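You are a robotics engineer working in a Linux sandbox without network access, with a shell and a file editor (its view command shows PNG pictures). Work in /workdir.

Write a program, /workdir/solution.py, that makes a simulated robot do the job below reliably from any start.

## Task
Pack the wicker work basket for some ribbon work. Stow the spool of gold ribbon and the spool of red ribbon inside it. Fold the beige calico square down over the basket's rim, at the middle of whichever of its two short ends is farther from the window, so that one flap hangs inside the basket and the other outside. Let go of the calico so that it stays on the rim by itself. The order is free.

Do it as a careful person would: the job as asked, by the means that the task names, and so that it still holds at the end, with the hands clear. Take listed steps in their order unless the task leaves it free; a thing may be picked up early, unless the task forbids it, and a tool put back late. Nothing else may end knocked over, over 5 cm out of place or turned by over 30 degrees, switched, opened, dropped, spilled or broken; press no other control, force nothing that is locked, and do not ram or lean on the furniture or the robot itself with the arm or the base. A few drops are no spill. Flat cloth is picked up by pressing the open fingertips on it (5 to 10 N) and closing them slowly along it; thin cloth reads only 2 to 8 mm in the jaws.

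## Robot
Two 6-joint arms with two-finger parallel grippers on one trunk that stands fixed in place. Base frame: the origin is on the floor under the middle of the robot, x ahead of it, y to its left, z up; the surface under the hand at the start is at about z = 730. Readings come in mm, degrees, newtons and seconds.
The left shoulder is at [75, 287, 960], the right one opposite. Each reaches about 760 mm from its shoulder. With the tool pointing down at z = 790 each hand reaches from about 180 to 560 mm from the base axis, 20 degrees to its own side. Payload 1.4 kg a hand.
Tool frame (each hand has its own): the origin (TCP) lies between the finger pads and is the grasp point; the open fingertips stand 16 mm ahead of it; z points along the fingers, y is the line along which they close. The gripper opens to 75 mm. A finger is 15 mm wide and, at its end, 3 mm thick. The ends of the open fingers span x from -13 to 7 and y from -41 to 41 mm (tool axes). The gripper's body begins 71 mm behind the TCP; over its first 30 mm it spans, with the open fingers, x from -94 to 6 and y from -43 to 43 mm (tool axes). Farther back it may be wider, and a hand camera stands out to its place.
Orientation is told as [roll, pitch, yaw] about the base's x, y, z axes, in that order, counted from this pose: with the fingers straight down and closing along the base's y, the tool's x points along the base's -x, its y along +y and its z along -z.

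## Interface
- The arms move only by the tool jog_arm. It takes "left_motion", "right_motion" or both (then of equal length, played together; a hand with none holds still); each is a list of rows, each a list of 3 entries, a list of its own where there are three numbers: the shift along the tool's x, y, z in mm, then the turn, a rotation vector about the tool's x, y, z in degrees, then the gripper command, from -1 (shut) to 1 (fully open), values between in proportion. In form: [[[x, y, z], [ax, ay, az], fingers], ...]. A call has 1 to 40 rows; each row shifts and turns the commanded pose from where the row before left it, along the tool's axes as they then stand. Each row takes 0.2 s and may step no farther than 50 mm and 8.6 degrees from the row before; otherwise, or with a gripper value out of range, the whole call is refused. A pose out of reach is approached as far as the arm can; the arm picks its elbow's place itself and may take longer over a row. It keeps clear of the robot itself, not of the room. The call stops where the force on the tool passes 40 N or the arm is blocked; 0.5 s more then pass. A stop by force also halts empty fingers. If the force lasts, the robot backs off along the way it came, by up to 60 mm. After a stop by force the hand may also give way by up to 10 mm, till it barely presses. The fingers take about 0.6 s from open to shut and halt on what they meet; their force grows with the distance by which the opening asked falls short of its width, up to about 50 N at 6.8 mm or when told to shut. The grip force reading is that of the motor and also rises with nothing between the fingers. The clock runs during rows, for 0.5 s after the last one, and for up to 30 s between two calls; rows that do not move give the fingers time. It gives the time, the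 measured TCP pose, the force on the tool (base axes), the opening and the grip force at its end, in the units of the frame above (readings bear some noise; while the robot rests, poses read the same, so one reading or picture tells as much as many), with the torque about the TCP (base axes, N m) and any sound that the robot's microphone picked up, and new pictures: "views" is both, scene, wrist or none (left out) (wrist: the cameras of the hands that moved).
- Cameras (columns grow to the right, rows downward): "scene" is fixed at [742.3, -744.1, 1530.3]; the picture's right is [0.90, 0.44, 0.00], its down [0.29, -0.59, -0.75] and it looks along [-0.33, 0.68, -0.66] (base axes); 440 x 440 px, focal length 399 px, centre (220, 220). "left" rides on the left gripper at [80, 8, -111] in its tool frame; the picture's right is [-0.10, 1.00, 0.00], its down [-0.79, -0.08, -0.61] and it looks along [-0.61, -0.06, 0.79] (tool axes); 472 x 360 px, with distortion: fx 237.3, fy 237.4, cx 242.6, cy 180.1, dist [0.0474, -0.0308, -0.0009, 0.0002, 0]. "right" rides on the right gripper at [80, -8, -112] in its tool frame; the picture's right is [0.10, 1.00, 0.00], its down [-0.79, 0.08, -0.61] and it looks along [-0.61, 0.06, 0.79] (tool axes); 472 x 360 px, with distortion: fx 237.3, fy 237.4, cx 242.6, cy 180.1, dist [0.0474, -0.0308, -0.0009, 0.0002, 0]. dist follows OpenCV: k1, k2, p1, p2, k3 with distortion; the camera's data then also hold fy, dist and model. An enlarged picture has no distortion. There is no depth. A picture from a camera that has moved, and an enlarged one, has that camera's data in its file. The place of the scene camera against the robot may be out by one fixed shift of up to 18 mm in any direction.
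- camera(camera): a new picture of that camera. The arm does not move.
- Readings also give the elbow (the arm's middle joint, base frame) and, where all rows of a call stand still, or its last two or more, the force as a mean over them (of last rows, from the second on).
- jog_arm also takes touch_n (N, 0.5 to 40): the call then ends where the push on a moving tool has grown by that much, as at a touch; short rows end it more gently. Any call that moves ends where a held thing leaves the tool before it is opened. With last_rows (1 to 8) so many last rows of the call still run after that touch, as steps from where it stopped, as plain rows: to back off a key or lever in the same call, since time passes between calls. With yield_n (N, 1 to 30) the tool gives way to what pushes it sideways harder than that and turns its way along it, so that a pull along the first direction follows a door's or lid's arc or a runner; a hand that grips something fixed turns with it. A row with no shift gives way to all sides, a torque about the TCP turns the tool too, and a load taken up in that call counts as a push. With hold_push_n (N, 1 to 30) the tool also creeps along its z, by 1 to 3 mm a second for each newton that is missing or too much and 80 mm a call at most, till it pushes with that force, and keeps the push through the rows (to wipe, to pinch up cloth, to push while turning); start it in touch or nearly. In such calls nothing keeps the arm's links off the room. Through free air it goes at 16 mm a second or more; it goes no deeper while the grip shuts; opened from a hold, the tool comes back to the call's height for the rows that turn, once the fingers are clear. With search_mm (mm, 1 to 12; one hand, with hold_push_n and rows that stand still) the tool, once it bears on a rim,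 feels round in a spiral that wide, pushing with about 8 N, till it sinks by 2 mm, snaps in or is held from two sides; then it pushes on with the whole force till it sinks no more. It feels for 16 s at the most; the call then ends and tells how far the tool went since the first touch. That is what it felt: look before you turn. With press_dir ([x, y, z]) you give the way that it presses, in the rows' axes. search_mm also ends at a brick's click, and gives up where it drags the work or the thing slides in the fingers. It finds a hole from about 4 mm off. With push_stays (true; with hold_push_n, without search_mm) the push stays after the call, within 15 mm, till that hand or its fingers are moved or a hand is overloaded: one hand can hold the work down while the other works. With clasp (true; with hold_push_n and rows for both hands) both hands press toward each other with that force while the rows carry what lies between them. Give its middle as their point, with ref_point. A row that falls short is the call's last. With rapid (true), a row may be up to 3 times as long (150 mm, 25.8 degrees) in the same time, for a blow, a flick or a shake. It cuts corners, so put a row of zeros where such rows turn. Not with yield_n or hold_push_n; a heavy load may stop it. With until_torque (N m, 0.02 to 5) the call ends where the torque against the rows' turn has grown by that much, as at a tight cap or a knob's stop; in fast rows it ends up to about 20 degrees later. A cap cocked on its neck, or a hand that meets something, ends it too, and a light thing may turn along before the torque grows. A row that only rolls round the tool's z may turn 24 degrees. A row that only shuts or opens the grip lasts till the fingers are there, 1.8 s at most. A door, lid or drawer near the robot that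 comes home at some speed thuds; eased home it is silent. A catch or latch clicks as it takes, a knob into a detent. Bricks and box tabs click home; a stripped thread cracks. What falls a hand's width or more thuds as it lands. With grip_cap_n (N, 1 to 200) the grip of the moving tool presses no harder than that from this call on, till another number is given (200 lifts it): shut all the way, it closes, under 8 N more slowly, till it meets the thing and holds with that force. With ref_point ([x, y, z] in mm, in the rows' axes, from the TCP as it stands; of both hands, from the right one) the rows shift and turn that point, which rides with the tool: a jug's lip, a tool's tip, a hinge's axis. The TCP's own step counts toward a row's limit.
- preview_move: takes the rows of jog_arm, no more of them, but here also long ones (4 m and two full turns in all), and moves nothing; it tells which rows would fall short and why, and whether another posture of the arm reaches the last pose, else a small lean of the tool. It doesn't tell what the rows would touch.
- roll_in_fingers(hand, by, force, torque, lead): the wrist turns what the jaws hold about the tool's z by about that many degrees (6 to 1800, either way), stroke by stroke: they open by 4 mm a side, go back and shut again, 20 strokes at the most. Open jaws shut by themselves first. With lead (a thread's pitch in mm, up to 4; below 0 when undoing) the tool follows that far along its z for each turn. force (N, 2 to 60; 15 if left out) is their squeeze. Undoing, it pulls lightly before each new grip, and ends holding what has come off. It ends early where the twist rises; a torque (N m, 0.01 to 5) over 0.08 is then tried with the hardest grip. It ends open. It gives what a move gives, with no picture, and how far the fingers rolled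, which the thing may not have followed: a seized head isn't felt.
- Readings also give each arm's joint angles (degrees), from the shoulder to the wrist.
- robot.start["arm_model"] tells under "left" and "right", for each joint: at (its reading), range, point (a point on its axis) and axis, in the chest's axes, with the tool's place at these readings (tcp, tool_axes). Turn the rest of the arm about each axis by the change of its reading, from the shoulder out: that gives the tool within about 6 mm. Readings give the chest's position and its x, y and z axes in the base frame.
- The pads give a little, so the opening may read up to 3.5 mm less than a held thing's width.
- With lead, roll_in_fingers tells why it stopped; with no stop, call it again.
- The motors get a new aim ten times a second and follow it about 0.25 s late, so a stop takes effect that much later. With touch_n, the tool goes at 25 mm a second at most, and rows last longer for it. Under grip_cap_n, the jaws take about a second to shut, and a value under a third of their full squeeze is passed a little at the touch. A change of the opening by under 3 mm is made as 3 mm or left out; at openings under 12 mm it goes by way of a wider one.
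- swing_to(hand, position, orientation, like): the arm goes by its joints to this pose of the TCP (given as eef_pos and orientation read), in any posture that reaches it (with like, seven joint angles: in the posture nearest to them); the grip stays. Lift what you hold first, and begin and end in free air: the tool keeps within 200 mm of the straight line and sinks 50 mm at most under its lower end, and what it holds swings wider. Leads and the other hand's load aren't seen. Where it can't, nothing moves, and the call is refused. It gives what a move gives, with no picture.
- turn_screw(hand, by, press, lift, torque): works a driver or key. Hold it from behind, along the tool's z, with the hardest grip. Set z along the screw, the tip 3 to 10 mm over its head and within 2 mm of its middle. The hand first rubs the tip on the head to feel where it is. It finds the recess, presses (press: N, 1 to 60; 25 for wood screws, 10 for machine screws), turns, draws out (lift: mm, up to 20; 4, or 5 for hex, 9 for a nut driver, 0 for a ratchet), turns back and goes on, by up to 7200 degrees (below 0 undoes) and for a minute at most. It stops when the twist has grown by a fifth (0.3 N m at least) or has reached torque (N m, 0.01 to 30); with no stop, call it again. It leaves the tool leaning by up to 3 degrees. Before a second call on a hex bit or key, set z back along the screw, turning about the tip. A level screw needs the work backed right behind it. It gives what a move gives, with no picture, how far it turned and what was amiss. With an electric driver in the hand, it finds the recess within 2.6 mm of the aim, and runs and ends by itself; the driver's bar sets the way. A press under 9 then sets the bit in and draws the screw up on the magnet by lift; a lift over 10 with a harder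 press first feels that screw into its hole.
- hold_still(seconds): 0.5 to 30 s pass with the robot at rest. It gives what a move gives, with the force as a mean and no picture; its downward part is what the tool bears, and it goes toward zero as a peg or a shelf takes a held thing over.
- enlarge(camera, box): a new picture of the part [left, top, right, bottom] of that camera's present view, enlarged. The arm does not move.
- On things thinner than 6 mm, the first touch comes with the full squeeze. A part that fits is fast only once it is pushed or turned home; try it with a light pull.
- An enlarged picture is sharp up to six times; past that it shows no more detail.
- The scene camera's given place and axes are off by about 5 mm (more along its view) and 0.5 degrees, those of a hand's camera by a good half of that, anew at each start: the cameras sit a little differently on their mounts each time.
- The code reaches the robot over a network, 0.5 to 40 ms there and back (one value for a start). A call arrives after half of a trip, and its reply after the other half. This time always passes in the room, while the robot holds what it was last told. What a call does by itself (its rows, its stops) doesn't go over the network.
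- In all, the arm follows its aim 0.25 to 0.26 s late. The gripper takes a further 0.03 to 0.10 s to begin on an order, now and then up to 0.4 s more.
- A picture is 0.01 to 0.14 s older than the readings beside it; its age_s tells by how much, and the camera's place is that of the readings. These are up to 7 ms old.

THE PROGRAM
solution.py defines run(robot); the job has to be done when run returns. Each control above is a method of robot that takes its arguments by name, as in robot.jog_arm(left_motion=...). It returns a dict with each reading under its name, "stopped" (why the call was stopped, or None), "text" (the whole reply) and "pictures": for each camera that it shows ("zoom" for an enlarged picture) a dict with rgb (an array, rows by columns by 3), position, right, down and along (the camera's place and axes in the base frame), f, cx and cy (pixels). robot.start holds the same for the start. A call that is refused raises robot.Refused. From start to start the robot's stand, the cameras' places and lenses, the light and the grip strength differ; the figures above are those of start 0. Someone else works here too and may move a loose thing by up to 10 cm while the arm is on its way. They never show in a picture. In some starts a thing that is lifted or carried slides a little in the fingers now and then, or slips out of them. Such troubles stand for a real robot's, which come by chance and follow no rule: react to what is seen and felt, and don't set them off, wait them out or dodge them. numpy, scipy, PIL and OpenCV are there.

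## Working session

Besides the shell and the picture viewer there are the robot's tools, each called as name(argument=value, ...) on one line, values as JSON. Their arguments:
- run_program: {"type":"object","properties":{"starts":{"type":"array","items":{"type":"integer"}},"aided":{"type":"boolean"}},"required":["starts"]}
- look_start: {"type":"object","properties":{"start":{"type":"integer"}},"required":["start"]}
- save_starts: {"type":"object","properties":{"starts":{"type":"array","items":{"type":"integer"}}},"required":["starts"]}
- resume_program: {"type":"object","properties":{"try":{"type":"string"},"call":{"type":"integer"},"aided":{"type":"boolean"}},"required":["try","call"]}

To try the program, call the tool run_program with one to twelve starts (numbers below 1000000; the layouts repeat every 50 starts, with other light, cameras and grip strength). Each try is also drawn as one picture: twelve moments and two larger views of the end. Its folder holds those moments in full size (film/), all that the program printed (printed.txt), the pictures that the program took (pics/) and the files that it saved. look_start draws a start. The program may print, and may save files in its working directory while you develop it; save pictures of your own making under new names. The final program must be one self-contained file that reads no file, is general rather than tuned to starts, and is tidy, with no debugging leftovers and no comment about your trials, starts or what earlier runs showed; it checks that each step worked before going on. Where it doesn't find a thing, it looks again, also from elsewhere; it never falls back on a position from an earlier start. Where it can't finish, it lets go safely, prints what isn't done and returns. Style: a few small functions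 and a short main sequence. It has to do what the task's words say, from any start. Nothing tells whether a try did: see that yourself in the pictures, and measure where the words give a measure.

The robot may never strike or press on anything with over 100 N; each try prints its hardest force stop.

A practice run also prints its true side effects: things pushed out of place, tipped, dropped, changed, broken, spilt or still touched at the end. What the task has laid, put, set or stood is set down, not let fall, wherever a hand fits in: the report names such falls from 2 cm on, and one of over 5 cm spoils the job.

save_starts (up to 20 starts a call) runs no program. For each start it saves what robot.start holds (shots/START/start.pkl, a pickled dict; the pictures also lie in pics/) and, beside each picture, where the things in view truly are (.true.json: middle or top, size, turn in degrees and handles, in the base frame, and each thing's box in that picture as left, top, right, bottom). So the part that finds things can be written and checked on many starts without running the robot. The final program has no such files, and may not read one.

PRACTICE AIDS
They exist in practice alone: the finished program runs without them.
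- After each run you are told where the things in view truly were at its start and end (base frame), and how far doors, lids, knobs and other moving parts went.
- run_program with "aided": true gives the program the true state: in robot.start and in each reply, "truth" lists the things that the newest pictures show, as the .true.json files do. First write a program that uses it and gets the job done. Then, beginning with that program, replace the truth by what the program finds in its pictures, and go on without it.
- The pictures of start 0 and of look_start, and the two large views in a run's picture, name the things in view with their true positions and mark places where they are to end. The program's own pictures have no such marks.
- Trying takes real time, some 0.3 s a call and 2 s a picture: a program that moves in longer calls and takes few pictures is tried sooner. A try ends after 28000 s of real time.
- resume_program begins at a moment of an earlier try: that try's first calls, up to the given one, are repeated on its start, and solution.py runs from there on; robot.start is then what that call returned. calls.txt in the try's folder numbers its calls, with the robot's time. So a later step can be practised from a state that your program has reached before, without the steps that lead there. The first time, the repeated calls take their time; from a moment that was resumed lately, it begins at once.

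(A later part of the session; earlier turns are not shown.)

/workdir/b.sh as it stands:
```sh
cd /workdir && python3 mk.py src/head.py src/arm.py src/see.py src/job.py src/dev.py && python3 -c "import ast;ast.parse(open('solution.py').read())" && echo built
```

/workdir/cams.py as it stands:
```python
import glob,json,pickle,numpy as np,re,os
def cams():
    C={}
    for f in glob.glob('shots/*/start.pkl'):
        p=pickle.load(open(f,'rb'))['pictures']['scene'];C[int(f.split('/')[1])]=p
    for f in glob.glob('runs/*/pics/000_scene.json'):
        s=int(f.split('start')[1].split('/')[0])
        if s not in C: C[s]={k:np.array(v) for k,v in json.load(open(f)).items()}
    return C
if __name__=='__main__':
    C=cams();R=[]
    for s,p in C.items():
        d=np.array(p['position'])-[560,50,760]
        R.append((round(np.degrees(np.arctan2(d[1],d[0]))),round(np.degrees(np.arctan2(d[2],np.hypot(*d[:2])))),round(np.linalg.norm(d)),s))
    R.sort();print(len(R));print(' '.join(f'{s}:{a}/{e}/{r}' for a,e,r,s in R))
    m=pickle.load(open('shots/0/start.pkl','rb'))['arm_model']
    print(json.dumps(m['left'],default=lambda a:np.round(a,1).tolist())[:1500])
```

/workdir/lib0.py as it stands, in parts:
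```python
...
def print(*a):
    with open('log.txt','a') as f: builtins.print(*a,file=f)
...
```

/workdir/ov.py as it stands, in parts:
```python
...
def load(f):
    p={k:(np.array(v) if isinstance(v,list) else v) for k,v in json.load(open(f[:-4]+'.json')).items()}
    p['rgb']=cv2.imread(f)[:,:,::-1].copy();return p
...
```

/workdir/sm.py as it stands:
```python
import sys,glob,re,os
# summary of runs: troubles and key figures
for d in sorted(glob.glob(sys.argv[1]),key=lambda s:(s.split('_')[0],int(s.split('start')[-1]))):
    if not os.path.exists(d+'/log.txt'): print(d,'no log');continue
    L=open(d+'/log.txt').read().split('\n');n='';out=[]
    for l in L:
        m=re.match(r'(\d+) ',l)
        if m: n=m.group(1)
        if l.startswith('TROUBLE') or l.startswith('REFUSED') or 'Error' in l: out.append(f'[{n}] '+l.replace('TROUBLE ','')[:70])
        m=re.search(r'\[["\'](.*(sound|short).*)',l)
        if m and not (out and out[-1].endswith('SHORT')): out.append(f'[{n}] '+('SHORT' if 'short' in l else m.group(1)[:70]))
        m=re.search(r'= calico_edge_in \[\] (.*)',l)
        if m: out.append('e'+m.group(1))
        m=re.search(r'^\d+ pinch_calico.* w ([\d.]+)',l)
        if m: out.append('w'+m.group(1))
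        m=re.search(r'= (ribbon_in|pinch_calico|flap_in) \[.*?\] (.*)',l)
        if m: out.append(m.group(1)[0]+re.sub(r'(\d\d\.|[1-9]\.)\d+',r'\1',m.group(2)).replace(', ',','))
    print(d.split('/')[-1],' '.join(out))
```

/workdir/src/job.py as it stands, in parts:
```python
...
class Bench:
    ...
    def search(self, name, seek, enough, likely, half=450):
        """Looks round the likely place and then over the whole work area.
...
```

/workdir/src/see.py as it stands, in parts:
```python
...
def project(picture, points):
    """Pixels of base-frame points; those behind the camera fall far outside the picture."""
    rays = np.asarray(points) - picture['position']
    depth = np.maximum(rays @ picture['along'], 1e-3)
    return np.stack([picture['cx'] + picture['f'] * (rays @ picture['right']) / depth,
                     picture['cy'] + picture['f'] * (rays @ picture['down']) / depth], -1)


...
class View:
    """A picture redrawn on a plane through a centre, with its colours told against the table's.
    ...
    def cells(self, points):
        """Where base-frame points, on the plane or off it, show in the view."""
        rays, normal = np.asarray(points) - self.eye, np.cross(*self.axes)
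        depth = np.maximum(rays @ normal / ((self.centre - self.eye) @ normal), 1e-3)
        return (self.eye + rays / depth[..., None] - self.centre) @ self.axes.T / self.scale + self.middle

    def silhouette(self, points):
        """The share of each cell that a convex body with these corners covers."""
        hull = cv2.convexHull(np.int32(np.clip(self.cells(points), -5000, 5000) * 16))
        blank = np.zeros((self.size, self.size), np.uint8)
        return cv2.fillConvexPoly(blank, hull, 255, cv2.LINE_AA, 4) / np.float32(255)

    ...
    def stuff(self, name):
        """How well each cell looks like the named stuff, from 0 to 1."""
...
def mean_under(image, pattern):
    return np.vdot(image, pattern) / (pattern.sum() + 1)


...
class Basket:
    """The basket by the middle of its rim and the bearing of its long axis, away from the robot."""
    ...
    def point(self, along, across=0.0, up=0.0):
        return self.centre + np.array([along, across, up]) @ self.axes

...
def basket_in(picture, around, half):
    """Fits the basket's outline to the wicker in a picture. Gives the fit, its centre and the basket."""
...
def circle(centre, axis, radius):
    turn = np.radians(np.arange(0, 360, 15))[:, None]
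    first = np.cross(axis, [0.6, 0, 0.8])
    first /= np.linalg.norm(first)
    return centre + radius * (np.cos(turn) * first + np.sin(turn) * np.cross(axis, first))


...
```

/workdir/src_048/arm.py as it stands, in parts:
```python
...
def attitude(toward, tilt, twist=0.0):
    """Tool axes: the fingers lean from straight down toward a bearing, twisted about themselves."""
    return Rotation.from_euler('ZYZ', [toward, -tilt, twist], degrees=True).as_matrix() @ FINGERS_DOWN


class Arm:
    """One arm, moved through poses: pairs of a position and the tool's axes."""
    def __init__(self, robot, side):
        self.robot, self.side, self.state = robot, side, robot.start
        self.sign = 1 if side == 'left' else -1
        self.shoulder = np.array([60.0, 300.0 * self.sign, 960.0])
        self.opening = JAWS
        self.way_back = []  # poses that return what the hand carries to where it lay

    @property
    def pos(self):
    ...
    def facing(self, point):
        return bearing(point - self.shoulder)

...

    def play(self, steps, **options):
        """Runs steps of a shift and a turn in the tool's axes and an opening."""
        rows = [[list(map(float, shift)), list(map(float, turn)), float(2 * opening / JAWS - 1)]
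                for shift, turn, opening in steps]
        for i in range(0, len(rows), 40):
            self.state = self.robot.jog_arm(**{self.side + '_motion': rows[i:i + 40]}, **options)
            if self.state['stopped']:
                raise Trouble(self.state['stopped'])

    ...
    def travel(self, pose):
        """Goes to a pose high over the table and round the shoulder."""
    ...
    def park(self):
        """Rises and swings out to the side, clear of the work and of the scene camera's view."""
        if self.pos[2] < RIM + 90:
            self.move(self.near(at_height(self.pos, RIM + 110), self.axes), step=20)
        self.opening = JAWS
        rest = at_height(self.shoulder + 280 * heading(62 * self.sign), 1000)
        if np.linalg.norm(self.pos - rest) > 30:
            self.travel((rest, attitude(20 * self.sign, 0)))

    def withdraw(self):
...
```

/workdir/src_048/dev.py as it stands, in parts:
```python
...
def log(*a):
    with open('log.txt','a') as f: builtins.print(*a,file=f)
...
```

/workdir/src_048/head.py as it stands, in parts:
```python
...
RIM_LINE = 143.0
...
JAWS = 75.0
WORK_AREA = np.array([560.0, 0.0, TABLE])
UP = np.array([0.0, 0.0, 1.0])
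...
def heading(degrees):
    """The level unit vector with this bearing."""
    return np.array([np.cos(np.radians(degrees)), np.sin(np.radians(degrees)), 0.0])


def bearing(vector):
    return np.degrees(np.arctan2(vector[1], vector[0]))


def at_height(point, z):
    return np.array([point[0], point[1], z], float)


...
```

```bash
cd /workdir && cat > occ.py <<'E'
import numpy as np
from cams import cams
exec(open('src/head.py').read())
C=cams()
def limbs(sign,swing,r=280):
    sh=np.array([60,300*sign,960.]);h=heading(swing*sign)
    return np.vstack([np.linspace(sh,sh+20*h+260*UP,6),np.linspace(sh+20*h+260*UP,sh+(r+30)*h+310*UP,8),np.linspace(sh+(r+30)*h+310*UP,sh+r*h+40*UP,8)])
work=np.array([[x,y,760] for x in(300,500,700,850) for y in(-220,-60,100,260)])
def clear(eye,L):
    s=np.linspace(eye,work,60).reshape(-1,3)
    return np.linalg.norm(s[:,None]-L,axis=-1).min()
R=[]
for s,p in C.items():
    e=np.array(p['position']);d=e-[560,50,760]
    a=[round(clear(e,limbs(1,w))) for w in(62,90,120)];b=[round(clear(e,limbs(-1,w))) for w in(62,90,120)]
    R.append((min(a[0],b[0]),s,round(bearing(d)),e.round().tolist(),a,b))
R.sort()
for r in R[:45]: print(r)
E
python3 occ.py
```

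```text
(8, 105, 126, [160.0, 610.0, 1343.0], [8, 116, 156], [312, 312, 312])
(59, 66, -117, [129.0, -796.0, 1872.0], [281, 281, 281], [59, 163, 179])
(71, 70, -126, [119.0, -552.0, 1633.0], [275, 275, 275], [71, 139, 152])
(80, 1078, -127, [131.0, -522.0, 1606.0], [275, 275, 275], [80, 142, 155])
(81, 106, -129, [116.0, -507.0, 1631.0], [271, 271, 271], [81, 138, 150])
(86, 80, -125, [148.0, -542.0, 1629.0], [277, 277, 277], [86, 154, 167])
(86, 1054, -126, [142.0, -525.0, 1612.0], [276, 276, 276], [86, 150, 162])
(88, 49, -126, [144.0, -516.0, 1608.0], [276, 276, 276], [88, 150, 163])
(91, 1043, -126, [150.0, -520.0, 1608.0], [277, 277, 277], [91, 154, 166])
(92, 32, -123, [168.0, -546.0, 1616.0], [280, 280, 280], [92, 165, 178])
(94, 1052, -114, [244.0, -664.0, 1614.0], [293, 293, 293], [94, 208, 220])
(94, 1094, -129, [124.0, -480.0, 1638.0], [270, 270, 270], [94, 143, 156])
(101, 1073, -125, [165.0, -516.0, 1620.0], [278, 278, 278], [101, 164, 176])
(106, 26, -108, [310.0, -724.0, 1576.0], [300, 300, 300], [106, 244, 245])
(112, 1088, -118, [226.0, -576.0, 1614.0], [287, 287, 287], [112, 198, 211])
(113, 13, -116, [245.0, -606.0, 1621.0], [290, 290, 290], [113, 209, 221])
(114, 4, -102, [339.0, -951.0, 1812.0], [301, 301, 301], [114, 251, 251])
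(119, 79, -115, [258.0, -598.0, 1596.0], [292, 292, 292], [119, 216, 228])
(126, 1077, -119, [232.0, -550.0, 1633.0], [286, 286, 286], [126, 202, 213])
(130, 109, -119, [233.0, -540.0, 1642.0], [285, 285, 285], [130, 203, 214])
(134, 15, -115, [268.0, -578.0, 1626.0], [290, 290, 290], [134, 223, 233])
(139, 1039, -109, [324.0, -636.0, 1580.0], [298, 298, 298], [139, 246, 246])
(141, 1074, -104, [366.0, -721.0, 1580.0], [303, 303, 303], [141, 256, 256])
(148, 1034, -114, [284.0, -560.0, 1631.0], [291, 291, 291], [148, 231, 236])
(152, 14, -107, [345.0, -659.0, 1642.0], [298, 298, 298], [152, 250, 250])
(157, 1024, -103, [383.0, -698.0, 1603.0], [303, 303, 303], [157, 259, 259])
(167, 1085, -100, [413.0, -752.0, 1520.0], [308, 308, 308], [167, 268, 268])
(171, 68, -102, [398.0, -681.0, 1623.0], [303, 303, 303], [171, 261, 261])
(174, 110, -94, [486.0, -1050.0, 1714.0], [310, 310, 310], [174, 276, 276])
(176, 103, -101, [417.0, -700.0, 1528.0], [307, 307, 307], [176, 268, 268])
(178, 1027, -108, [358.0, -586.0, 1628.0], [297, 297, 297], [178, 253, 253])
(181, 43, -109, [348.0, -564.0, 1640.0], [296, 296, 296], [181, 251, 251])
(182, 1081, -99, [437.0, -745.0, 1573.0], [307, 307, 307], [182, 270, 270])
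(184, 72, -99, [434.0, -715.0, 1564.0], [307, 307, 307], [184, 270, 270])
(188, 64, -97, [454.0, -772.0, 1551.0], [309, 309, 309], [188, 274, 274])
(190, 76, -98, [452.0, -746.0, 1570.0], [308, 308, 308], [190, 273, 273])
(194, 1017, -98, [452.0, -727.0, 1512.0], [309, 309, 309], [194, 275, 275])
(205, 56, -93, [516.0, -874.0, 1424.0], [314, 314, 314], [205, 291, 291])
(208, 27, -99, [453.0, -650.0, 1577.0], [306, 306, 306], [208, 273, 273])
(208, 1033, -88, [600.0, -1095.0, 1652.0], [313, 313, 313], [208, 292, 292])
(209, 44, -98, [464.0, -676.0, 1549.0], [308, 308, 308], [209, 276, 276])
(209, 1004, -92, [521.0, -861.0, 1389.0], [314, 314, 314], [209, 293, 293])
(219, 10, -93, [519.0, -782.0, 1491.0], [312, 312, 312], [219, 287, 287])
(220, 1097, -95, [492.0, -698.0, 1542.0], [310, 310, 310], [220, 281, 281])
(225, 1056, -93, [523.0, -751.0, 1568.0], [311, 311, 311], [225, 285, 285])
```

```bash
cd /workdir && python3 - <<'E'
import cv2,numpy as np
ims=[cv2.imread(f'shots/{s}/pics/000_scene.png') for s in (1063,1020,52,1033,1084,105)]
ims=[cv2.resize(i,(520,520)) for i in ims]
cv2.imwrite('view/a.png',np.vstack([np.hstack(ims[:3]),np.hstack(ims[3:])]))
E
```

```text
(no output)
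```

View /workdir/view/a.png

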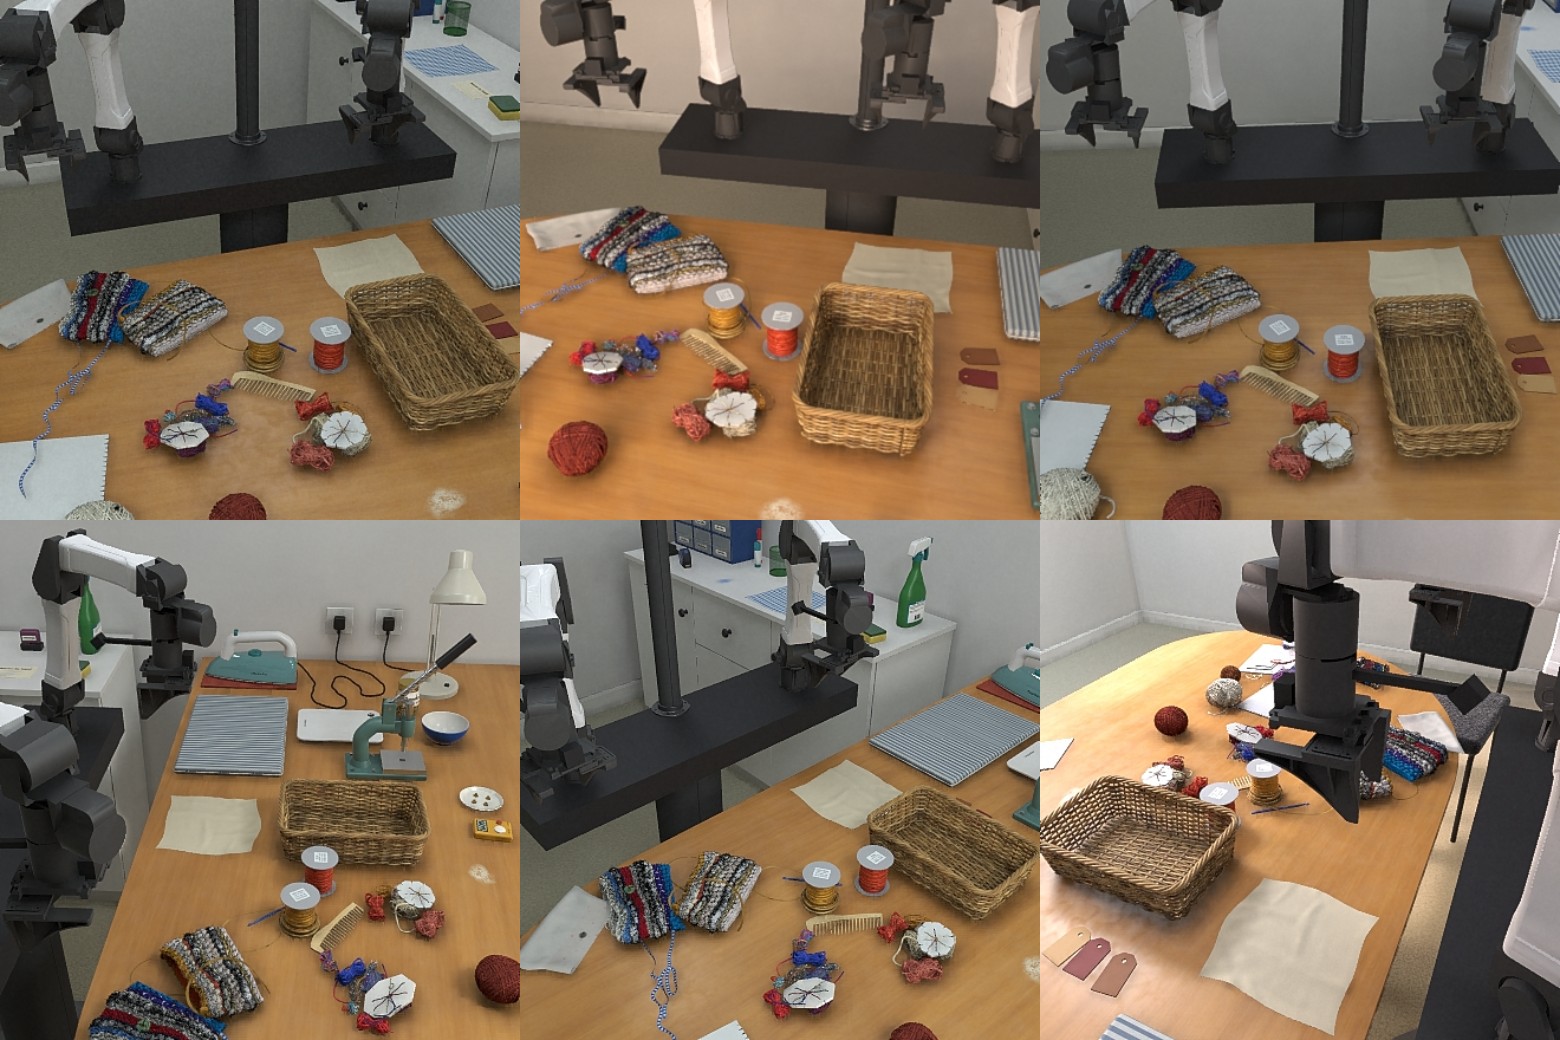

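```bash
cd /workdir && cp -r src src_050 && python3 - <<'E'
import re
a=open('src/arm.py').read()
a=a.replace("""        self.opening = JAWS
        self.way_back = []  # poses that return what the hand carries to where it lay
""","""        self.opening = JAWS
        self.rest = self.resting_pose(robot.start['pictures']['scene']['position'])
        self.way_back = []  # poses that return what the hand carries to where it lay
""")
a=a.replace("""    def play(self, steps, **options):""","""    def resting_pose(self, eye):
        \"\"\"Swung out to the side, as far as it takes for the arm not to hide the work from a camera at eye.\"\"\"
        sight = np.linspace(eye, circle(WORK_AREA, UP, 300), 40).reshape(-1, 1, 3)
        for swing in (62, 90, 115):
            hand = at_height(self.shoulder + 280 * heading(swing * self.sign), 1000)
            limbs = np.linspace(hand + 270 * UP, [hand, self.shoulder + 260 * UP], 8).reshape(-1, 3)
            if np.linalg.norm(sight - limbs, axis=-1).min() > 70:
                break
        return hand, attitude(swing * self.sign / 3, 0)

    def play(self, steps, **options):""")
a=a.replace("""        rest = at_height(self.shoulder + 280 * heading(62 * self.sign), 1000)
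        if np.linalg.norm(self.pos - rest) > 30:
            self.travel((rest, attitude(20 * self.sign, 0)))
""","""        if np.linalg.norm(self.pos - self.rest[0]) > 30:
            self.travel(self.rest)
""")
open('src/arm.py','w').write(a)
s=open('src/see.py').read()
m=re.search(r'def circle\(.*?\n\n\n',s,re.S);c=m.group(0);s=s.replace(c,'');open('src/see.py','w').write(s)
h=open('src/head.py').read()
h=h.rstrip('\n')+'\n\n\n'+c.rstrip('\n')+'\n\n'
open('src/head.py','w').write(h)
E
tail -20 src/head.py; head -4 src/arm.py; cat > t.py <<'E'
import numpy as np,types
exec(open('src/head.py').read()+open('src/arm.py').read())
from cams import cams
for s,p in cams().items():
    r=types.SimpleNamespace(start={'pictures':{'scene':p}})
    o=[round(a.facing(a.rest[0])) for a in (Arm(r,'left'),Arm(r,'right'))]
    if o!=[62,-62]: print(s,o,end='; ')
E
python3 t.py; bash b.sh
```

```text
def bearing(vector):
    return np.degrees(np.arctan2(vector[1], vector[0]))


def at_height(point, z):
    return np.array([point[0], point[1], z], float)


def apart(a, b):
    """The level distance between two points."""
    return np.hypot(a[0] - b[0], a[1] - b[1])


def circle(centre, axis, radius):
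    turn = np.radians(np.arange(0, 360, 15))[:, None]
    first = np.cross(axis, [0.6, 0, 0.8])
    first /= np.linalg.norm(first)
    return centre + radius * (np.cos(turn) * first + np.sin(turn) * np.cross(axis, first))


# ---------------------------------------------------------------- moving

FINGERS_DOWN = np.diag([-1.0, 1.0, -1.0])
105 [90, -62]; 66 [62, -90]; built
```

run_program(starts=[105,1038,1070,66,1015,1090])

```text
start 105: the program ran to its end; ended at 377 s after 250 calls; force stops 0; side effects: none; picture: runs/056_start105/film.png
truly, at the start (base frame, mm): ribbon spool middle [556.0, -93.0, 765.0], turned 32.0 degrees; work basket middle [655.0, 160.0, 775.0], turned 0.0 degrees; ribbon spool middle [590.0, 15.0, 765.0], turned -90.0 degrees; calico square middle [360.0, 201.0, 731.0], its own corners [[254.0, 301.0, 731.0], [256.0, 107.0, 732.0], [453.0, 108.0, 733.0], [451.0, 301.0, 732.0]], 100% lying open; woven pouch middle [343.0, -347.0, 747.0]; dotted lining middle [315.0, -478.0, 733.0], its own corners [[217.0, -412.0, 733.0], [318.0, -590.0, 734.0], [403.0, -521.0, 736.0], [323.0, -389.0, 746.0]], 100% lying open; gold strap end middle [320.0, -238.0, 732.0]; gold strap middle [434.0, -252.0, 760.0]; flowered ribbon end middle [501.0, -418.0, 734.0]; woven pouch middle [415.0, -226.0, 748.0]; flowered ribbon middle [564.0, -433.0, 734.0]; leather tag middle [555.0, 344.0, 731.0], turned -82.0 degrees
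truly, at the end (base frame, mm): ribbon spool middle [631.0, 118.0, 774.0], turned 87.0 degrees; work basket middle [663.0, 148.0, 775.0], turned 4.0 degrees; ribbon spool middle [709.0, 164.0, 773.0], turned -85.0 degrees; calico square middle [520.0, 146.0, 782.0], its own corners [[520.0, 219.0, 731.0], [469.0, 89.0, 733.0], [532.0, 117.0, 772.0], [532.0, 188.0, 738.0]], 25% lying open; dotted lining middle [315.0, -478.0, 733.0], its own corners [[217.0, -412.0, 733.0], [318.0, -590.0, 734.0], [403.0, -521.0, 736.0], [323.0, -389.0, 746.0]], 100% lying open; woven pouch middle [343.0, -347.0, 747.0]; pressing board middle [375.0, 590.0, 741.0], turned -90.0 degrees; flowered ribbon end middle [501.0, -418.0, 734.0]; gold strap end middle [320.0, -238.0, 732.0]
NOT DONE: calico on the rim: the calico is not to be seen
done: gold spool in the basket
done: red spool in the basket
done: basket back in its place

start 1038: the program ran to its end; ended at 244 s after 164 calls; force stops 0; side effects: none; picture: runs/056_start1038/film.png
truly, at the start (base frame, mm): ribbon spool middle [606.0, -143.0, 765.0], turned 32.0 degrees; work basket middle [705.0, 110.0, 775.0], turned 0.0 degrees; ribbon spool middle [640.0, -35.0, 765.0], turned -90.0 degrees; calico square middle [410.0, 151.0, 731.0], its own corners [[304.0, 251.0, 731.0], [306.0, 57.0, 732.0], [503.0, 58.0, 733.0], [501.0, 251.0, 732.0]], 100% lying open; woven pouch middle [393.0, -397.0, 747.0]; dotted lining middle [365.0, -528.0, 733.0], its own corners [[267.0, -462.0, 733.0], [368.0, -640.0, 734.0], [453.0, -571.0, 736.0], [373.0, -439.0, 746.0]], 100% lying open; gold strap end middle [370.0, -288.0, 732.0]; gold strap middle [484.0, -302.0, 760.0]; woven pouch middle [465.0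, -276.0, 748.0]; flowered ribbon end middle [551.0, -468.0, 734.0]; leather tag middle [605.0, 294.0, 731.0], turned -82.0 degrees; flowered ribbon middle [614.0, -483.0, 734.0]
truly, at the end (base frame, mm): ribbon spool middle [708.0, 71.0, 773.0], turned 68.0 degrees; work basket middle [698.0, 108.0, 775.0], turned -2.0 degrees; ribbon spool middle [665.0, 125.0, 774.0], turned -33.0 degrees; calico square middle [555.0, 117.0, 782.0], its own corners [[561.0, 164.0, 731.0], [529.0, 41.0, 731.0], [579.0, 40.0, 740.0], [577.0, 188.0, 776.0]], 26% lying open; dotted lining middle [365.0, -528.0, 733.0], its own corners [[267.0, -462.0, 733.0], [368.0, -640.0, 734.0], [453.0, -571.0, 736.0], [373.0, -439.0, 746.0]], 100% lying open; pressing board middle [425.0, 540.0, 741.0], turned -90.0 degrees; woven pouch middle [393.0, -397.0, 747.0]; gold strap end middle [370.0, -288.0, 732.0]; gold strap middle [484.0, -302.0, 760.0]
done: calico on the rim
done: gold spool in the basket
done: red spool in the basket
done: basket back in its place

start 1070: the program ran to its end; ended at 231 s after 160 calls; force stops 0; side effects: none; picture: runs/056_start1070/film.png
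truly, at the start (base frame, mm): ribbon spool middle [556.0, -193.0, 765.0], turned 32.0 degrees; work basket middle [655.0, 60.0, 775.0], turned 0.0 degrees; ribbon spool middle [590.0, -85.0, 765.0], turned -90.0 degrees; calico square middle [360.0, 101.0, 731.0], its own corners [[254.0, 201.0, 731.0], [256.0, 7.0, 732.0], [453.0, 8.0, 733.0], [451.0, 201.0, 732.0]], 100% lying open; woven pouch middle [343.0, -447.0, 747.0]; dotted lining middle [315.0, -578.0, 733.0], its own corners [[217.0, -512.0, 733.0], [318.0, -690.0, 734.0], [403.0, -621.0, 736.0], [323.0, -489.0, 746.0]], 100% lying open; gold strap end middle [320.0, -338.0, 732.0]; gold strap middle [434.0, -352.0, 760.0]; woven pouch middle [415.0, -326.0, 748.0]; flowered ribbon end middle [501.0, -518.0, 734.0]; flowered ribbon middle [564.0, -533.0, 734.0]; gold ribbon middle [477.0, -208.0, 731.0]; leather tag middle [555.0, 244.0, 731.0], turned -82.0 degrees
truly, at the end (base frame, mm): ribbon spool middle [745.0, 25.0, 774.0], turned 50.0 degrees; work basket middle [651.0, 65.0, 775.0], turned 2.0 degrees; ribbon spool middle [645.0, 91.0, 774.0], turned -62.0 degrees; calico square middle [520.0, 53.0, 779.0], its own corners [[498.0, 157.0, 750.0], [498.0, -29.0, 731.0], [576.0, -14.0, 750.0], [561.0, 140.0, 741.0]], 35% lying open; dotted lining middle [315.0, -578.0, 733.0], its own corners [[217.0, -512.0, 733.0], [318.0, -690.0, 734.0], [403.0, -621.0, 736.0], [323.0, -489.0, 746.0]], 100% lying open; woven pouch middle [343.0, -447.0, 747.0]; pressing board middle [375.0, 490.0, 741.0], turned -90.0 degrees; gold strap end middle [320.0, -338.0, 732.0]; gold strap middle [434.0, -352.0, 760.0]; woven pouch middle [415.0, -326.0, 747.0]; flowered ribbon end middle [501.0, -518.0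, 734.0]
truly, parts that move: eyelet press lever turns from 0 (shut) to 40 (open) degrees: -0 at the start, -0 to -0 on the way, -0 at the end; iron heat dial turns from 0 (shut) to 270 (open) degrees: 0 at the start, 0 to 0 on the way, 0 at the end
done: calico on the rim
done: gold spool in the basket
done: red spool in the basket
done: basket back in its place

start 66: the program ran to its end; ended at 237 s after 158 calls; force stops 0; side effects: none; picture: runs/056_start66/film.png
truly, at the start (base frame, mm): ribbon spool middle [606.0, -143.0, 765.0], turned 32.0 degrees; work basket middle [705.0, 110.0, 775.0], turned 0.0 degrees; ribbon spool middle [640.0, -35.0, 765.0], turned -90.0 degrees; calico square middle [410.0, 151.0, 731.0], its own corners [[304.0, 251.0, 731.0], [306.0, 57.0, 732.0], [503.0, 58.0, 733.0], [501.0, 251.0, 732.0]], 100% lying open; woven pouch middle [393.0, -397.0, 747.0]; dotted lining middle [365.0, -528.0, 733.0], its own corners [[267.0, -462.0, 733.0], [368.0, -640.0, 734.0], [453.0, -571.0, 736.0], [373.0, -439.0, 746.0]], 100% lying open; gold strap end middle [370.0, -288.0, 732.0]; gold strap middle [484.0, -302.0, 760.0]; woven pouch middle [465.0, -276.0, 748.0]; flowered ribbon end middle [551.0, -468.0, 734.0]; leather tag middle [605.0, 294.0, 731.0], turned -82.0 degrees
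truly, at the end (base frame, mm): ribbon spool middle [745.0, 76.0, 773.0], turned 58.0 degrees; work basket middle [694.0, 112.0, 775.0], turned 0.0 degrees; ribbon spool middle [641.0, 87.0, 773.0], turned -78.0 degrees; calico square middle [554.0, 119.0, 781.0], its own corners [[557.0, 189.0, 731.0], [516.0, 51.0, 732.0], [563.0, 67.0, 756.0], [566.0, 146.0, 742.0]], 25% lying open; pressing board middle [425.0, 540.0, 741.0], turned -90.0 degrees; dotted lining middle [365.0, -528.0, 733.0], its own corners [[267.0, -462.0, 733.0], [368.0, -640.0, 734.0], [453.0, -571.0, 736.0], [373.0, -439.0, 746.0]], 100% lying open
truly, parts that move: eyelet press ram slides from 0 (shut) to 22 (open) mm: -0 at the start, -0 to -0 on the way, -0 at the end
done: calico on the rim
done: gold spool in the basket
done: red spool in the basket
done: basket back in its place

start 1015: the program ran to its end; ended at 244 s after 175 calls; force stops 0; side effects: none; picture: runs/056_start1015/film.png
truly, at the start (base frame, mm): ribbon spool middle [506.0, -93.0, 765.0], turned 32.0 degrees; work basket middle [605.0, 160.0, 775.0], turned 0.0 degrees; ribbon spool middle [540.0, 15.0, 765.0], turned -90.0 degrees; calico square middle [310.0, 201.0, 731.0], its own corners [[204.0, 301.0, 731.0], [206.0, 107.0, 732.0], [403.0, 108.0, 733.0], [401.0, 301.0, 732.0]], 100% lying open; woven pouch middle [293.0, -347.0, 747.0]; dotted lining middle [265.0, -478.0, 733.0], its own corners [[167.0, -412.0, 733.0], [268.0, -590.0, 734.0], [353.0, -521.0, 736.0], [273.0, -389.0, 746.0]], 100% lying open; flowered ribbon end middle [451.0, -418.0, 734.0]; gold strap middle [384.0, -252.0, 760.0]; gold strap end middle [270.0, -238.0, 732.0]; woven pouch middle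 [365.0, -226.0, 748.0]; flowered ribbon middle [514.0, -433.0, 734.0]; leather tag middle [505.0, 344.0, 731.0], turned -82.0 degrees; crochet hook middle [460.0, -66.0, 732.0], turned -90.0 degrees; leather tag middle [557.0, 340.0, 731.0], turned -91.0 degrees; gold ribbon middle [427.0, -108.0, 731.0]; sparkly teal yarn hank middle [594.0, -276.0, 734.0]
truly, at the end (base frame, mm): ribbon spool middle [635.0, 173.0, 775.0], turned 75.0 degrees; work basket middle [604.0, 152.0, 775.0], turned -4.0 degrees; ribbon spool middle [547.0, 139.0, 773.0], turned -62.0 degrees; calico square middle [468.0, 157.0, 780.0], its own corners [[444.0, 233.0, 735.0], [443.0, 93.0, 731.0], [485.0, 77.0, 770.0], [511.0, 232.0, 739.0]], 31% lying open; dotted lining middle [265.0, -478.0, 733.0], its own corners [[167.0, -412.0, 733.0], [268.0, -590.0, 734.0], [353.0, -521.0, 736.0], [273.0, -389.0, 746.0]], 100% lying open; pressing board middle [325.0, 590.0, 741.0], turned -90.0 degrees; woven pouch middle [293.0, -347.0, 747.0]; flowered ribbon end middle [451.0, -417.0, 734.0]; gold strap end middle [270.0, -238.0, 732.0]; binder clip arm middle [534.0, -584.0, 741.0], turned to -0.0 degrees (shut 0.0, open 34.0); gold strap middle [384.0, -252.0, 760.0]; flowered ribbon middle [514.0, -433.0, 734.0]; unfinished pouch middle [507.0, -740.0, 742.0]
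truly, parts that move: binder clip arm turns from 0 (shut) to 34 (open) degrees: -0 at the start, -0 to -0 on the way, -0 at the end; eyelet press lever turns from 0 (shut) to 40 (open) degrees: -0 at the start, -0 to -0 on the way, -0 at the end; eyelet press ram slides from 0 (shut) to 22 (open) mm: -0 at the start, -0 to -0 on the way, -0 at the end
done: calico on the rim
done: gold spool in the basket
done: red spool in the basket
done: basket back in its place

start 1090: the program ran to its end; ended at 255 s after 178 calls; force stops 0; side effects: none; picture: runs/056_start1090/film.png
truly, at the start (base frame, mm): ribbon spool middle [556.0, -193.0, 765.0], turned 32.0 degrees; work basket middle [655.0, 60.0, 775.0], turned 0.0 degrees; ribbon spool middle [590.0, -85.0, 765.0], turned -90.0 degrees; calico square middle [360.0, 101.0, 731.0], its own corners [[254.0, 201.0, 731.0], [256.0, 7.0, 732.0], [453.0, 8.0, 733.0], [451.0, 201.0, 732.0]], 100% lying open; woven pouch middle [343.0, -447.0, 747.0]; dotted lining middle [315.0, -578.0, 733.0], its own corners [[217.0, -512.0, 733.0], [318.0, -690.0, 734.0], [403.0, -621.0, 736.0], [323.0, -489.0, 746.0]], 100% lying open; gold strap end middle [320.0, -338.0, 732.0]; gold strap middle [434.0, -352.0, 760.0]; woven pouch middle [415.0, -326.0, 748.0]; flowered ribbon end middle [501.0, -518.0, 734.0]; flowered ribbon middle [564.0, -533.0, 734.0]; gold ribbon middle [477.0, -208.0, 731.0]; leather tag middle [555.0, 244.0, 731.0], turned -82.0 degrees
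truly, at the end (base frame, mm): ribbon spool middle [715.0, 33.0, 775.0], turned 68.0 degrees; work basket middle [648.0, 63.0, 775.0], turned 0.0 degrees; ribbon spool middle [601.0, 95.0, 773.0], turned -48.0 degrees; calico square middle [513.0, 61.0, 781.0], its own corners [[490.0, 155.0, 751.0], [473.0, 17.0, 731.0], [567.0, -18.0, 782.0], [573.0, 132.0, 741.0]], 37% lying open; dotted lining middle [315.0, -578.0, 733.0], its own corners [[217.0, -512.0, 733.0], [318.0, -690.0, 734.0], [403.0, -621.0, 736.0], [323.0, -489.0, 746.0]], 100% lying open; woven pouch middle [343.0, -447.0, 747.0]; pressing board middle [375.0, 490.0, 741.0], turned -90.0 degrees; gold strap end middle [320.0, -338.0, 732.0]; gold strap middle [434.0, -352.0, 760.0]; woven pouch middle [415.0, -326.0, 747.0]; flowered ribbon end middle [501.0, -518.0, 734.0]
truly, parts that move: eyelet press lever turns from 0 (shut) to 40 (open) degrees: -0 at the start, -0 to -0 on the way, -0 at the end; iron heat dial turns from 0 (shut) to 270 (open) degrees: 0 at the start, 0 to 0 on the way, 0 at the end
done: calico on the rim
done: gold spool in the basket
done: red spool in the basket
done: basket back in its place
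```

```bash
cd /workdir && python3 sm.py 'runs/056_*'; grep -n "calico_hangs\|flap_in\|TROUBLE\|calico_in\|basket_in" runs/056_start105/log.txt | grep -v " l t " | cut -c1-170 | head -70
```

```text
056_start66 e38 e46 w1.6 e67 p177 f130. r[0.874,-2.] r[0.92,-2.] f100.
056_start105 e49 e45 w1.6 e51 p161 f138. r[0.78,-2.] r[0.86,2.] [153] SHORT f116. [188] the calico is not to be seen f118. [218] the calico is not to be seen f118. [248] the calico is not to be seen
056_start1015 e46 w1.6 e50 p160 f92. r[0.805,-4.] r[0.9,0.0] f120.
056_start1038 e38 e45 w6.5 e60 p170 f100. r[0.864,-2.] r[0.924,-2.] f142.
056_start1070 e44 w2.0 e57 p167 f106. [70] SHORT r[0.825,-2.] r[0.918,-2.] f98.
056_start1090 e40 e45 w1.8 e32 p142 f170. r[0.848,-2.] r[0.908,-2.] f158.
39:      = basket_in [] [0.864, [659.5, 158.2, 820.0], (659, 158, 'yaw', 0.1)]
41:      = basket_in [] [0.905, [659.4, 160.8, 820.0], (659, 160, 'yaw', 0.1)]
47:      = calico_in [] [1.024, [362.2, 202.4, 730.0], (9736, 3)]
49:      = calico_in [] [1.007, [361.7, 202.1, 730.0], (9573, 3)]
86:      = basket_in [] [0.796, [660.8, 159.1, 820.0], (660, 159, 'yaw', 1.1)]
88:      = basket_in [] [0.806, [660.3, 161.7, 820.0], (660, 161, 'yaw', 0.0)]
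89:60    pic 26 scene scene<calico_hangs<g<hang_calico<attempt
91:62    pic 27 left picture<calico_hangs<g<hang_calico<attempt
92:      = flap_in [] 138.0
94:      = calico_hangs [] True
100:      = basket_in [] [0.793, [660.1, 159.3, 820.0], (660, 159, 'yaw', 0.6)]
102:      = basket_in [] [0.806, [660.9, 160.8, 820.0], (660, 160, 'yaw', 0.5)]
122:      = basket_in [] [0.89, [452.9, 179.8, 820.0], (452, 179, 'yaw', 1.8)]
124:      = basket_in [] [0.898, [452.7, 179.9, 820.0], (452, 179, 'yaw', 1.9)]
164:      = basket_in [] [0.779, [452.2, 179.1, 820.0], (452, 179, 'yaw', 1.3)]
166:      = basket_in [] [0.811, [452.6, 179.5, 820.0], (452, 179, 'yaw', 1.8)]
209:      = basket_in [] [0.674, [452.9, 195.0, 820.0], (452, 195, 'yaw', 5.6)]
211:      = basket_in [] [0.708, [453.8, 195.3, 820.0], (453, 195, 'yaw', 5.9)]
226:      = basket_in [] [0.623, [670.1, 147.5, 820.0], (670, 147, 'yaw', 5.0)]
228:      = basket_in [] [0.626, [671.3, 149.4, 820.0], (671, 149, 'yaw', 5.0)]
230:      = basket_in [] [0.631, [669.6, 147.3, 820.0], (669, 147, 'yaw', 5.1)]
232:      = basket_in [] [0.627, [670.6, 149.1, 820.0], (670, 149, 'yaw', 4.9)]
233:161    pic 59 scene scene<calico_hangs<g<hang_calico<attempt
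235:163    pic 60 left picture<calico_hangs<g<hang_calico<attempt
236:      = flap_in [] 116.0
238:      = calico_hangs [] False
240:      = calico_in [] [0.033, [502.5, 109.0, 730.0], (318, 3)]
242:      = calico_in [] [0.029, [501.4, 105.6, 730.0], (276, 3)]
245:      = calico_in [] [0.208, [562.4, 10.0, 730.0], (1974, 3)]
248:      = calico_in [] [0.057, [623.5, -31.4, 730.0], (541, 3)]
252:      = calico_in [] [0.038, [495.7, 104.1, 730.0], (357, 3)]
255:      = calico_in [] [0.031, [492.6, 97.8, 730.0], (298, 3)]
258:      = calico_in [] [0.034, [503.0, 107.2, 730.0], (319, 3)]
260:      = calico_in [] [0.029, [501.1, 105.1, 730.0], (280, 3)]
263:      = calico_in [] [0.066, [621.7, -31.4, 730.0], (629, 3)]
266:      = calico_in [] [0.062, [620.9, -31.9, 730.0], (588, 3)]
270:      = calico_in [] [0.035, [543.2, 284.8, 730.0], (328, 3)]
273:      = calico_in [] [0.037, [502.2, 104.0, 730.0], (353, 3)]
275:TROUBLE the calico is not to be seen
277:      = basket_in [] [0.637, [670.1, 147.9, 820.0], (670, 147, 'yaw', 4.7)]
279:      = basket_in [] [0.627, [670.6, 149.2, 820.0], (670, 149, 'yaw', 4.8)]
280:191    pic 75 scene scene<calico_hangs<g<hang_calico<attempt
282:193    pic 76 left picture<calico_hangs<g<hang_calico<attempt
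283:      = flap_in [] 118.0
285:      = calico_hangs [] False
287:      = calico_in [] [0.033, [502.5, 108.5, 730.0], (309, 3)]
289:      = calico_in [] [0.034, [502.6, 107.5, 730.0], (321, 3)]
292:      = calico_in [] [0.221, [563.8, 7.4, 730.0], (2097, 3)]
295:      = calico_in [] [0.052, [624.3, -30.6, 730.0], (499, 3)]
299:      = calico_in [] [0.035, [495.7, 102.9, 730.0], (337, 3)]
302:      = calico_in [] [0.031, [493.4, 99.4, 730.0], (291, 3)]
305:      = calico_in [] [0.034, [503.3, 108.3, 730.0], (322, 3)]
307:      = calico_in [] [0.03, [501.2, 106.3, 730.0], (281, 3)]
310:      = calico_in [] [0.064, [621.2, -32.4, 730.0], (609, 3)]
313:      = calico_in [] [0.06, [621.5, -31.3, 730.0], (566, 3)]
317:      = calico_in [] [0.035, [543.4, 285.7, 730.0], (334, 3)]
320:      = calico_in [] [0.037, [502.6, 105.4, 730.0], (351, 3)]
322:TROUBLE the calico is not to be seen
324:      = basket_in [] [0.637, [669.7, 148.0, 820.0], (669, 148, 'yaw', 4.7)]
326:      = basket_in [] [0.626, [671.0, 149.1, 820.0], (670, 149, 'yaw', 5.4)]
327:221    pic 91 scene scene<calico_hangs<g<hang_calico<attempt
329:223    pic 92 left picture<calico_hangs<g<hang_calico<attempt
330:      = flap_in [] 118.0
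332:      = calico_hangs [] False
334:      = calico_in [] [0.032, [501.9, 107.6, 730.0], (305, 3)]
336:      = calico_in [] [0.031, [501.9, 106.5, 730.0], (297, 3)]
339:      = calico_in [] [0.206, [565.0, 7.6, 730.0], (1963, 3)]
342:      = calico_in [] [0.057, [626.0, -32.3, 730.0], (538, 3)]
346:      = calico_in [] [0.036, [495.1, 102.0, 730.0], (344, 3)]
349:      = calico_in [] [0.033, [494.1, 100.6, 730.0], (311, 3)]
```

View /workdir/runs/056_start105/film.png

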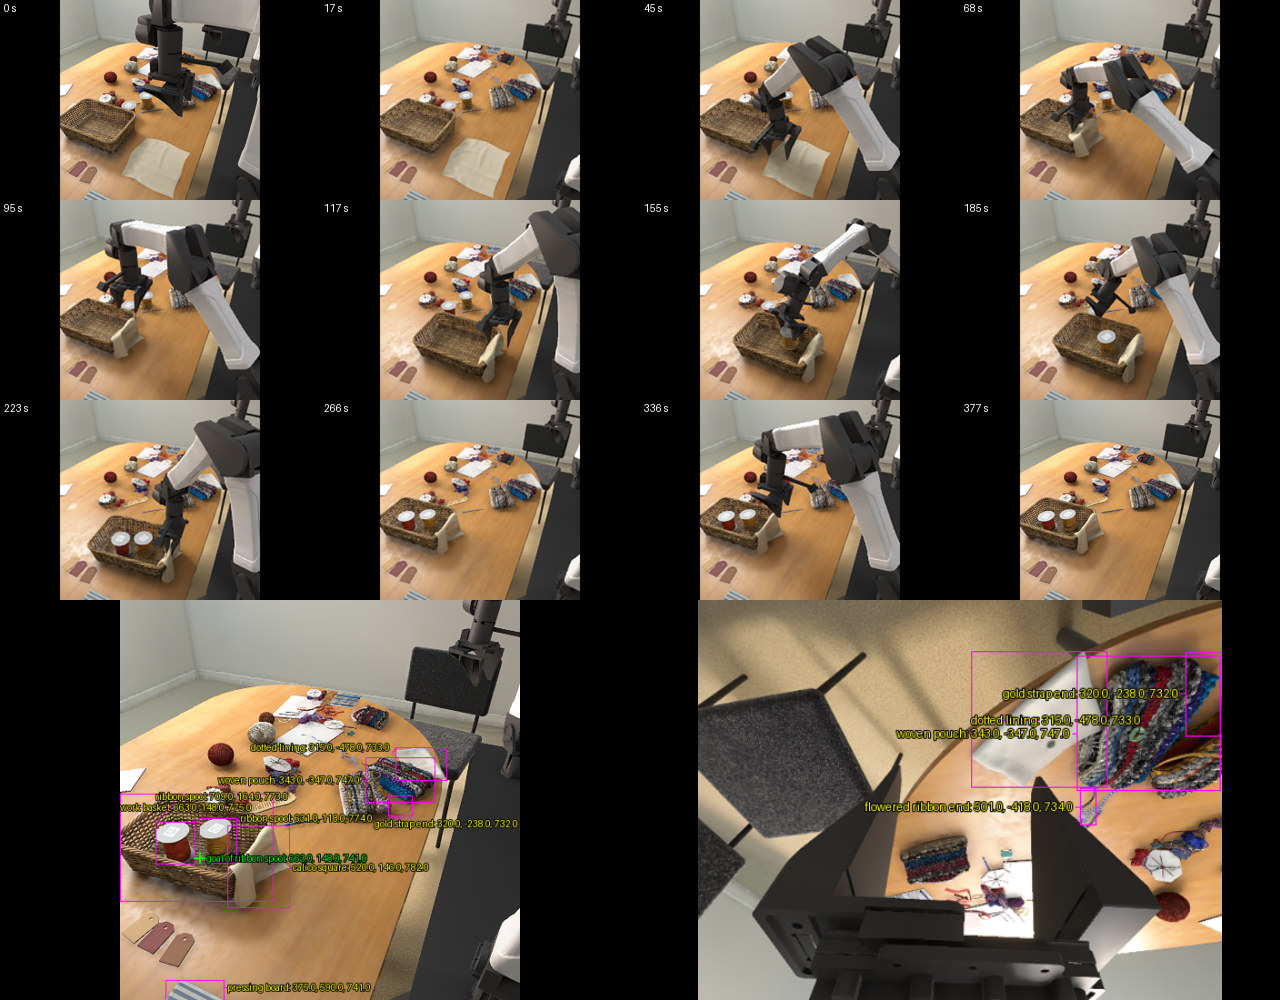

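```bash
cd /workdir && cat ev.py | head -40; cat > t.py <<'E'
import pickle,glob,re,numpy as np,cv2
exec(open('src/head.py').read()+open('src/arm.py').read()+open('src/see.py').read())
d=pickle.load(open('runs/056_start105/p059.pkl','rb'));p=d['pic']
print(p['position'])
L=open('runs/056_start105/log.txt').read()
b=Basket([670.6,149.1],4.9)
# offset: refit basket without offset
f=basket_in(pickle.load(open('runs/056_start105/p058.pkl','rb'))['pic'],b.centre,260);print(f[:2],f[2].yaw);b=f[2]
view=View(p,b.point(-RIM_LINE),120,scale=2)
rim=[b.point(i-RIM_LINE,a) for i in(-7,7) for a in(-35,35)]
sil=view.silhouette(rim)
print(mean_under(view.stuff('wicker'),sil),mean_under(view.stuff('pale'),sil),mean_under(view.stuff('cloth'),sil))
rgb=cv2.remap(p['rgb'],np.float32(project(p,view.points)),None,cv2.INTER_LINEAR)
ims=[rgb[...,::-1].copy()]+[np.uint8(np.dstack([view.stuff(n)*255]*3)) for n in('wicker','pale','cloth')]
out=[]
for im in ims:
    im=cv2.resize(im,None,fx=3,fy=3);c=np.int32(view.cells(rim)*3)[[0,1,3,2]];cv2.polylines(im,[c],True,(0,0,255));out.append(im)
cv2.imwrite('view/a.png',np.hstack(out))
E
python3 t.py
```

```text
import pickle,json,glob,time,re,numpy as np,cv2
from mont import mont
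exec(open('src/head.py').read());exec(open('src/see.py').read())
np.set_printoptions(precision=2,suppress=True,linewidth=170)
def shot(i):
    s=pickle.load(open(f'shots/{i}/start.pkl','rb'))
    b=np.array([t for t in json.load(open(f'shots/{i}/pics/000_scene.true.json'))['things'] if t['name']=='work basket'][0]['centre'])*[1,1,0]
    return s['pictures']['scene'],b
def pics(run,rx):
    for r in sorted(glob.glob(run)):
        for f in sorted(glob.glob(r+'/p*.pkl')):
            d=pickle.load(open(f,'rb'))
            if re.search(rx,d['cam']+':'+d['tag']): d['name']=r.split('/')[-1].replace('_start','_')+':'+f[-7:-4];yield d
def true(d,n): return [t for t in d.get('truth',[]) if t['name']==n]
def pct(n,v): print(n.ljust(12),*np.percentile(np.array(v,float),[0,5,50,95,100],axis=0).T)
def viz(view):
    im=np.dstack([view.stuff('flange')+view.stuff('calico')*.5,view.stuff('wicker')*.7+view.stuff('calico')+view.stuff('gold'),view.stuff('wood')*.3+view.stuff('red')+view.stuff('gold')])
    return np.uint8(np.clip(im,0,1)*255)[::-1].copy()
[ 160.1  609.8 1342.9]
(np.float32(0.62684685), array([671.24071487, 146.95796897, 820.        ])) 5.074846927644302
0.612597 0.3808933 2.537481e-05
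```

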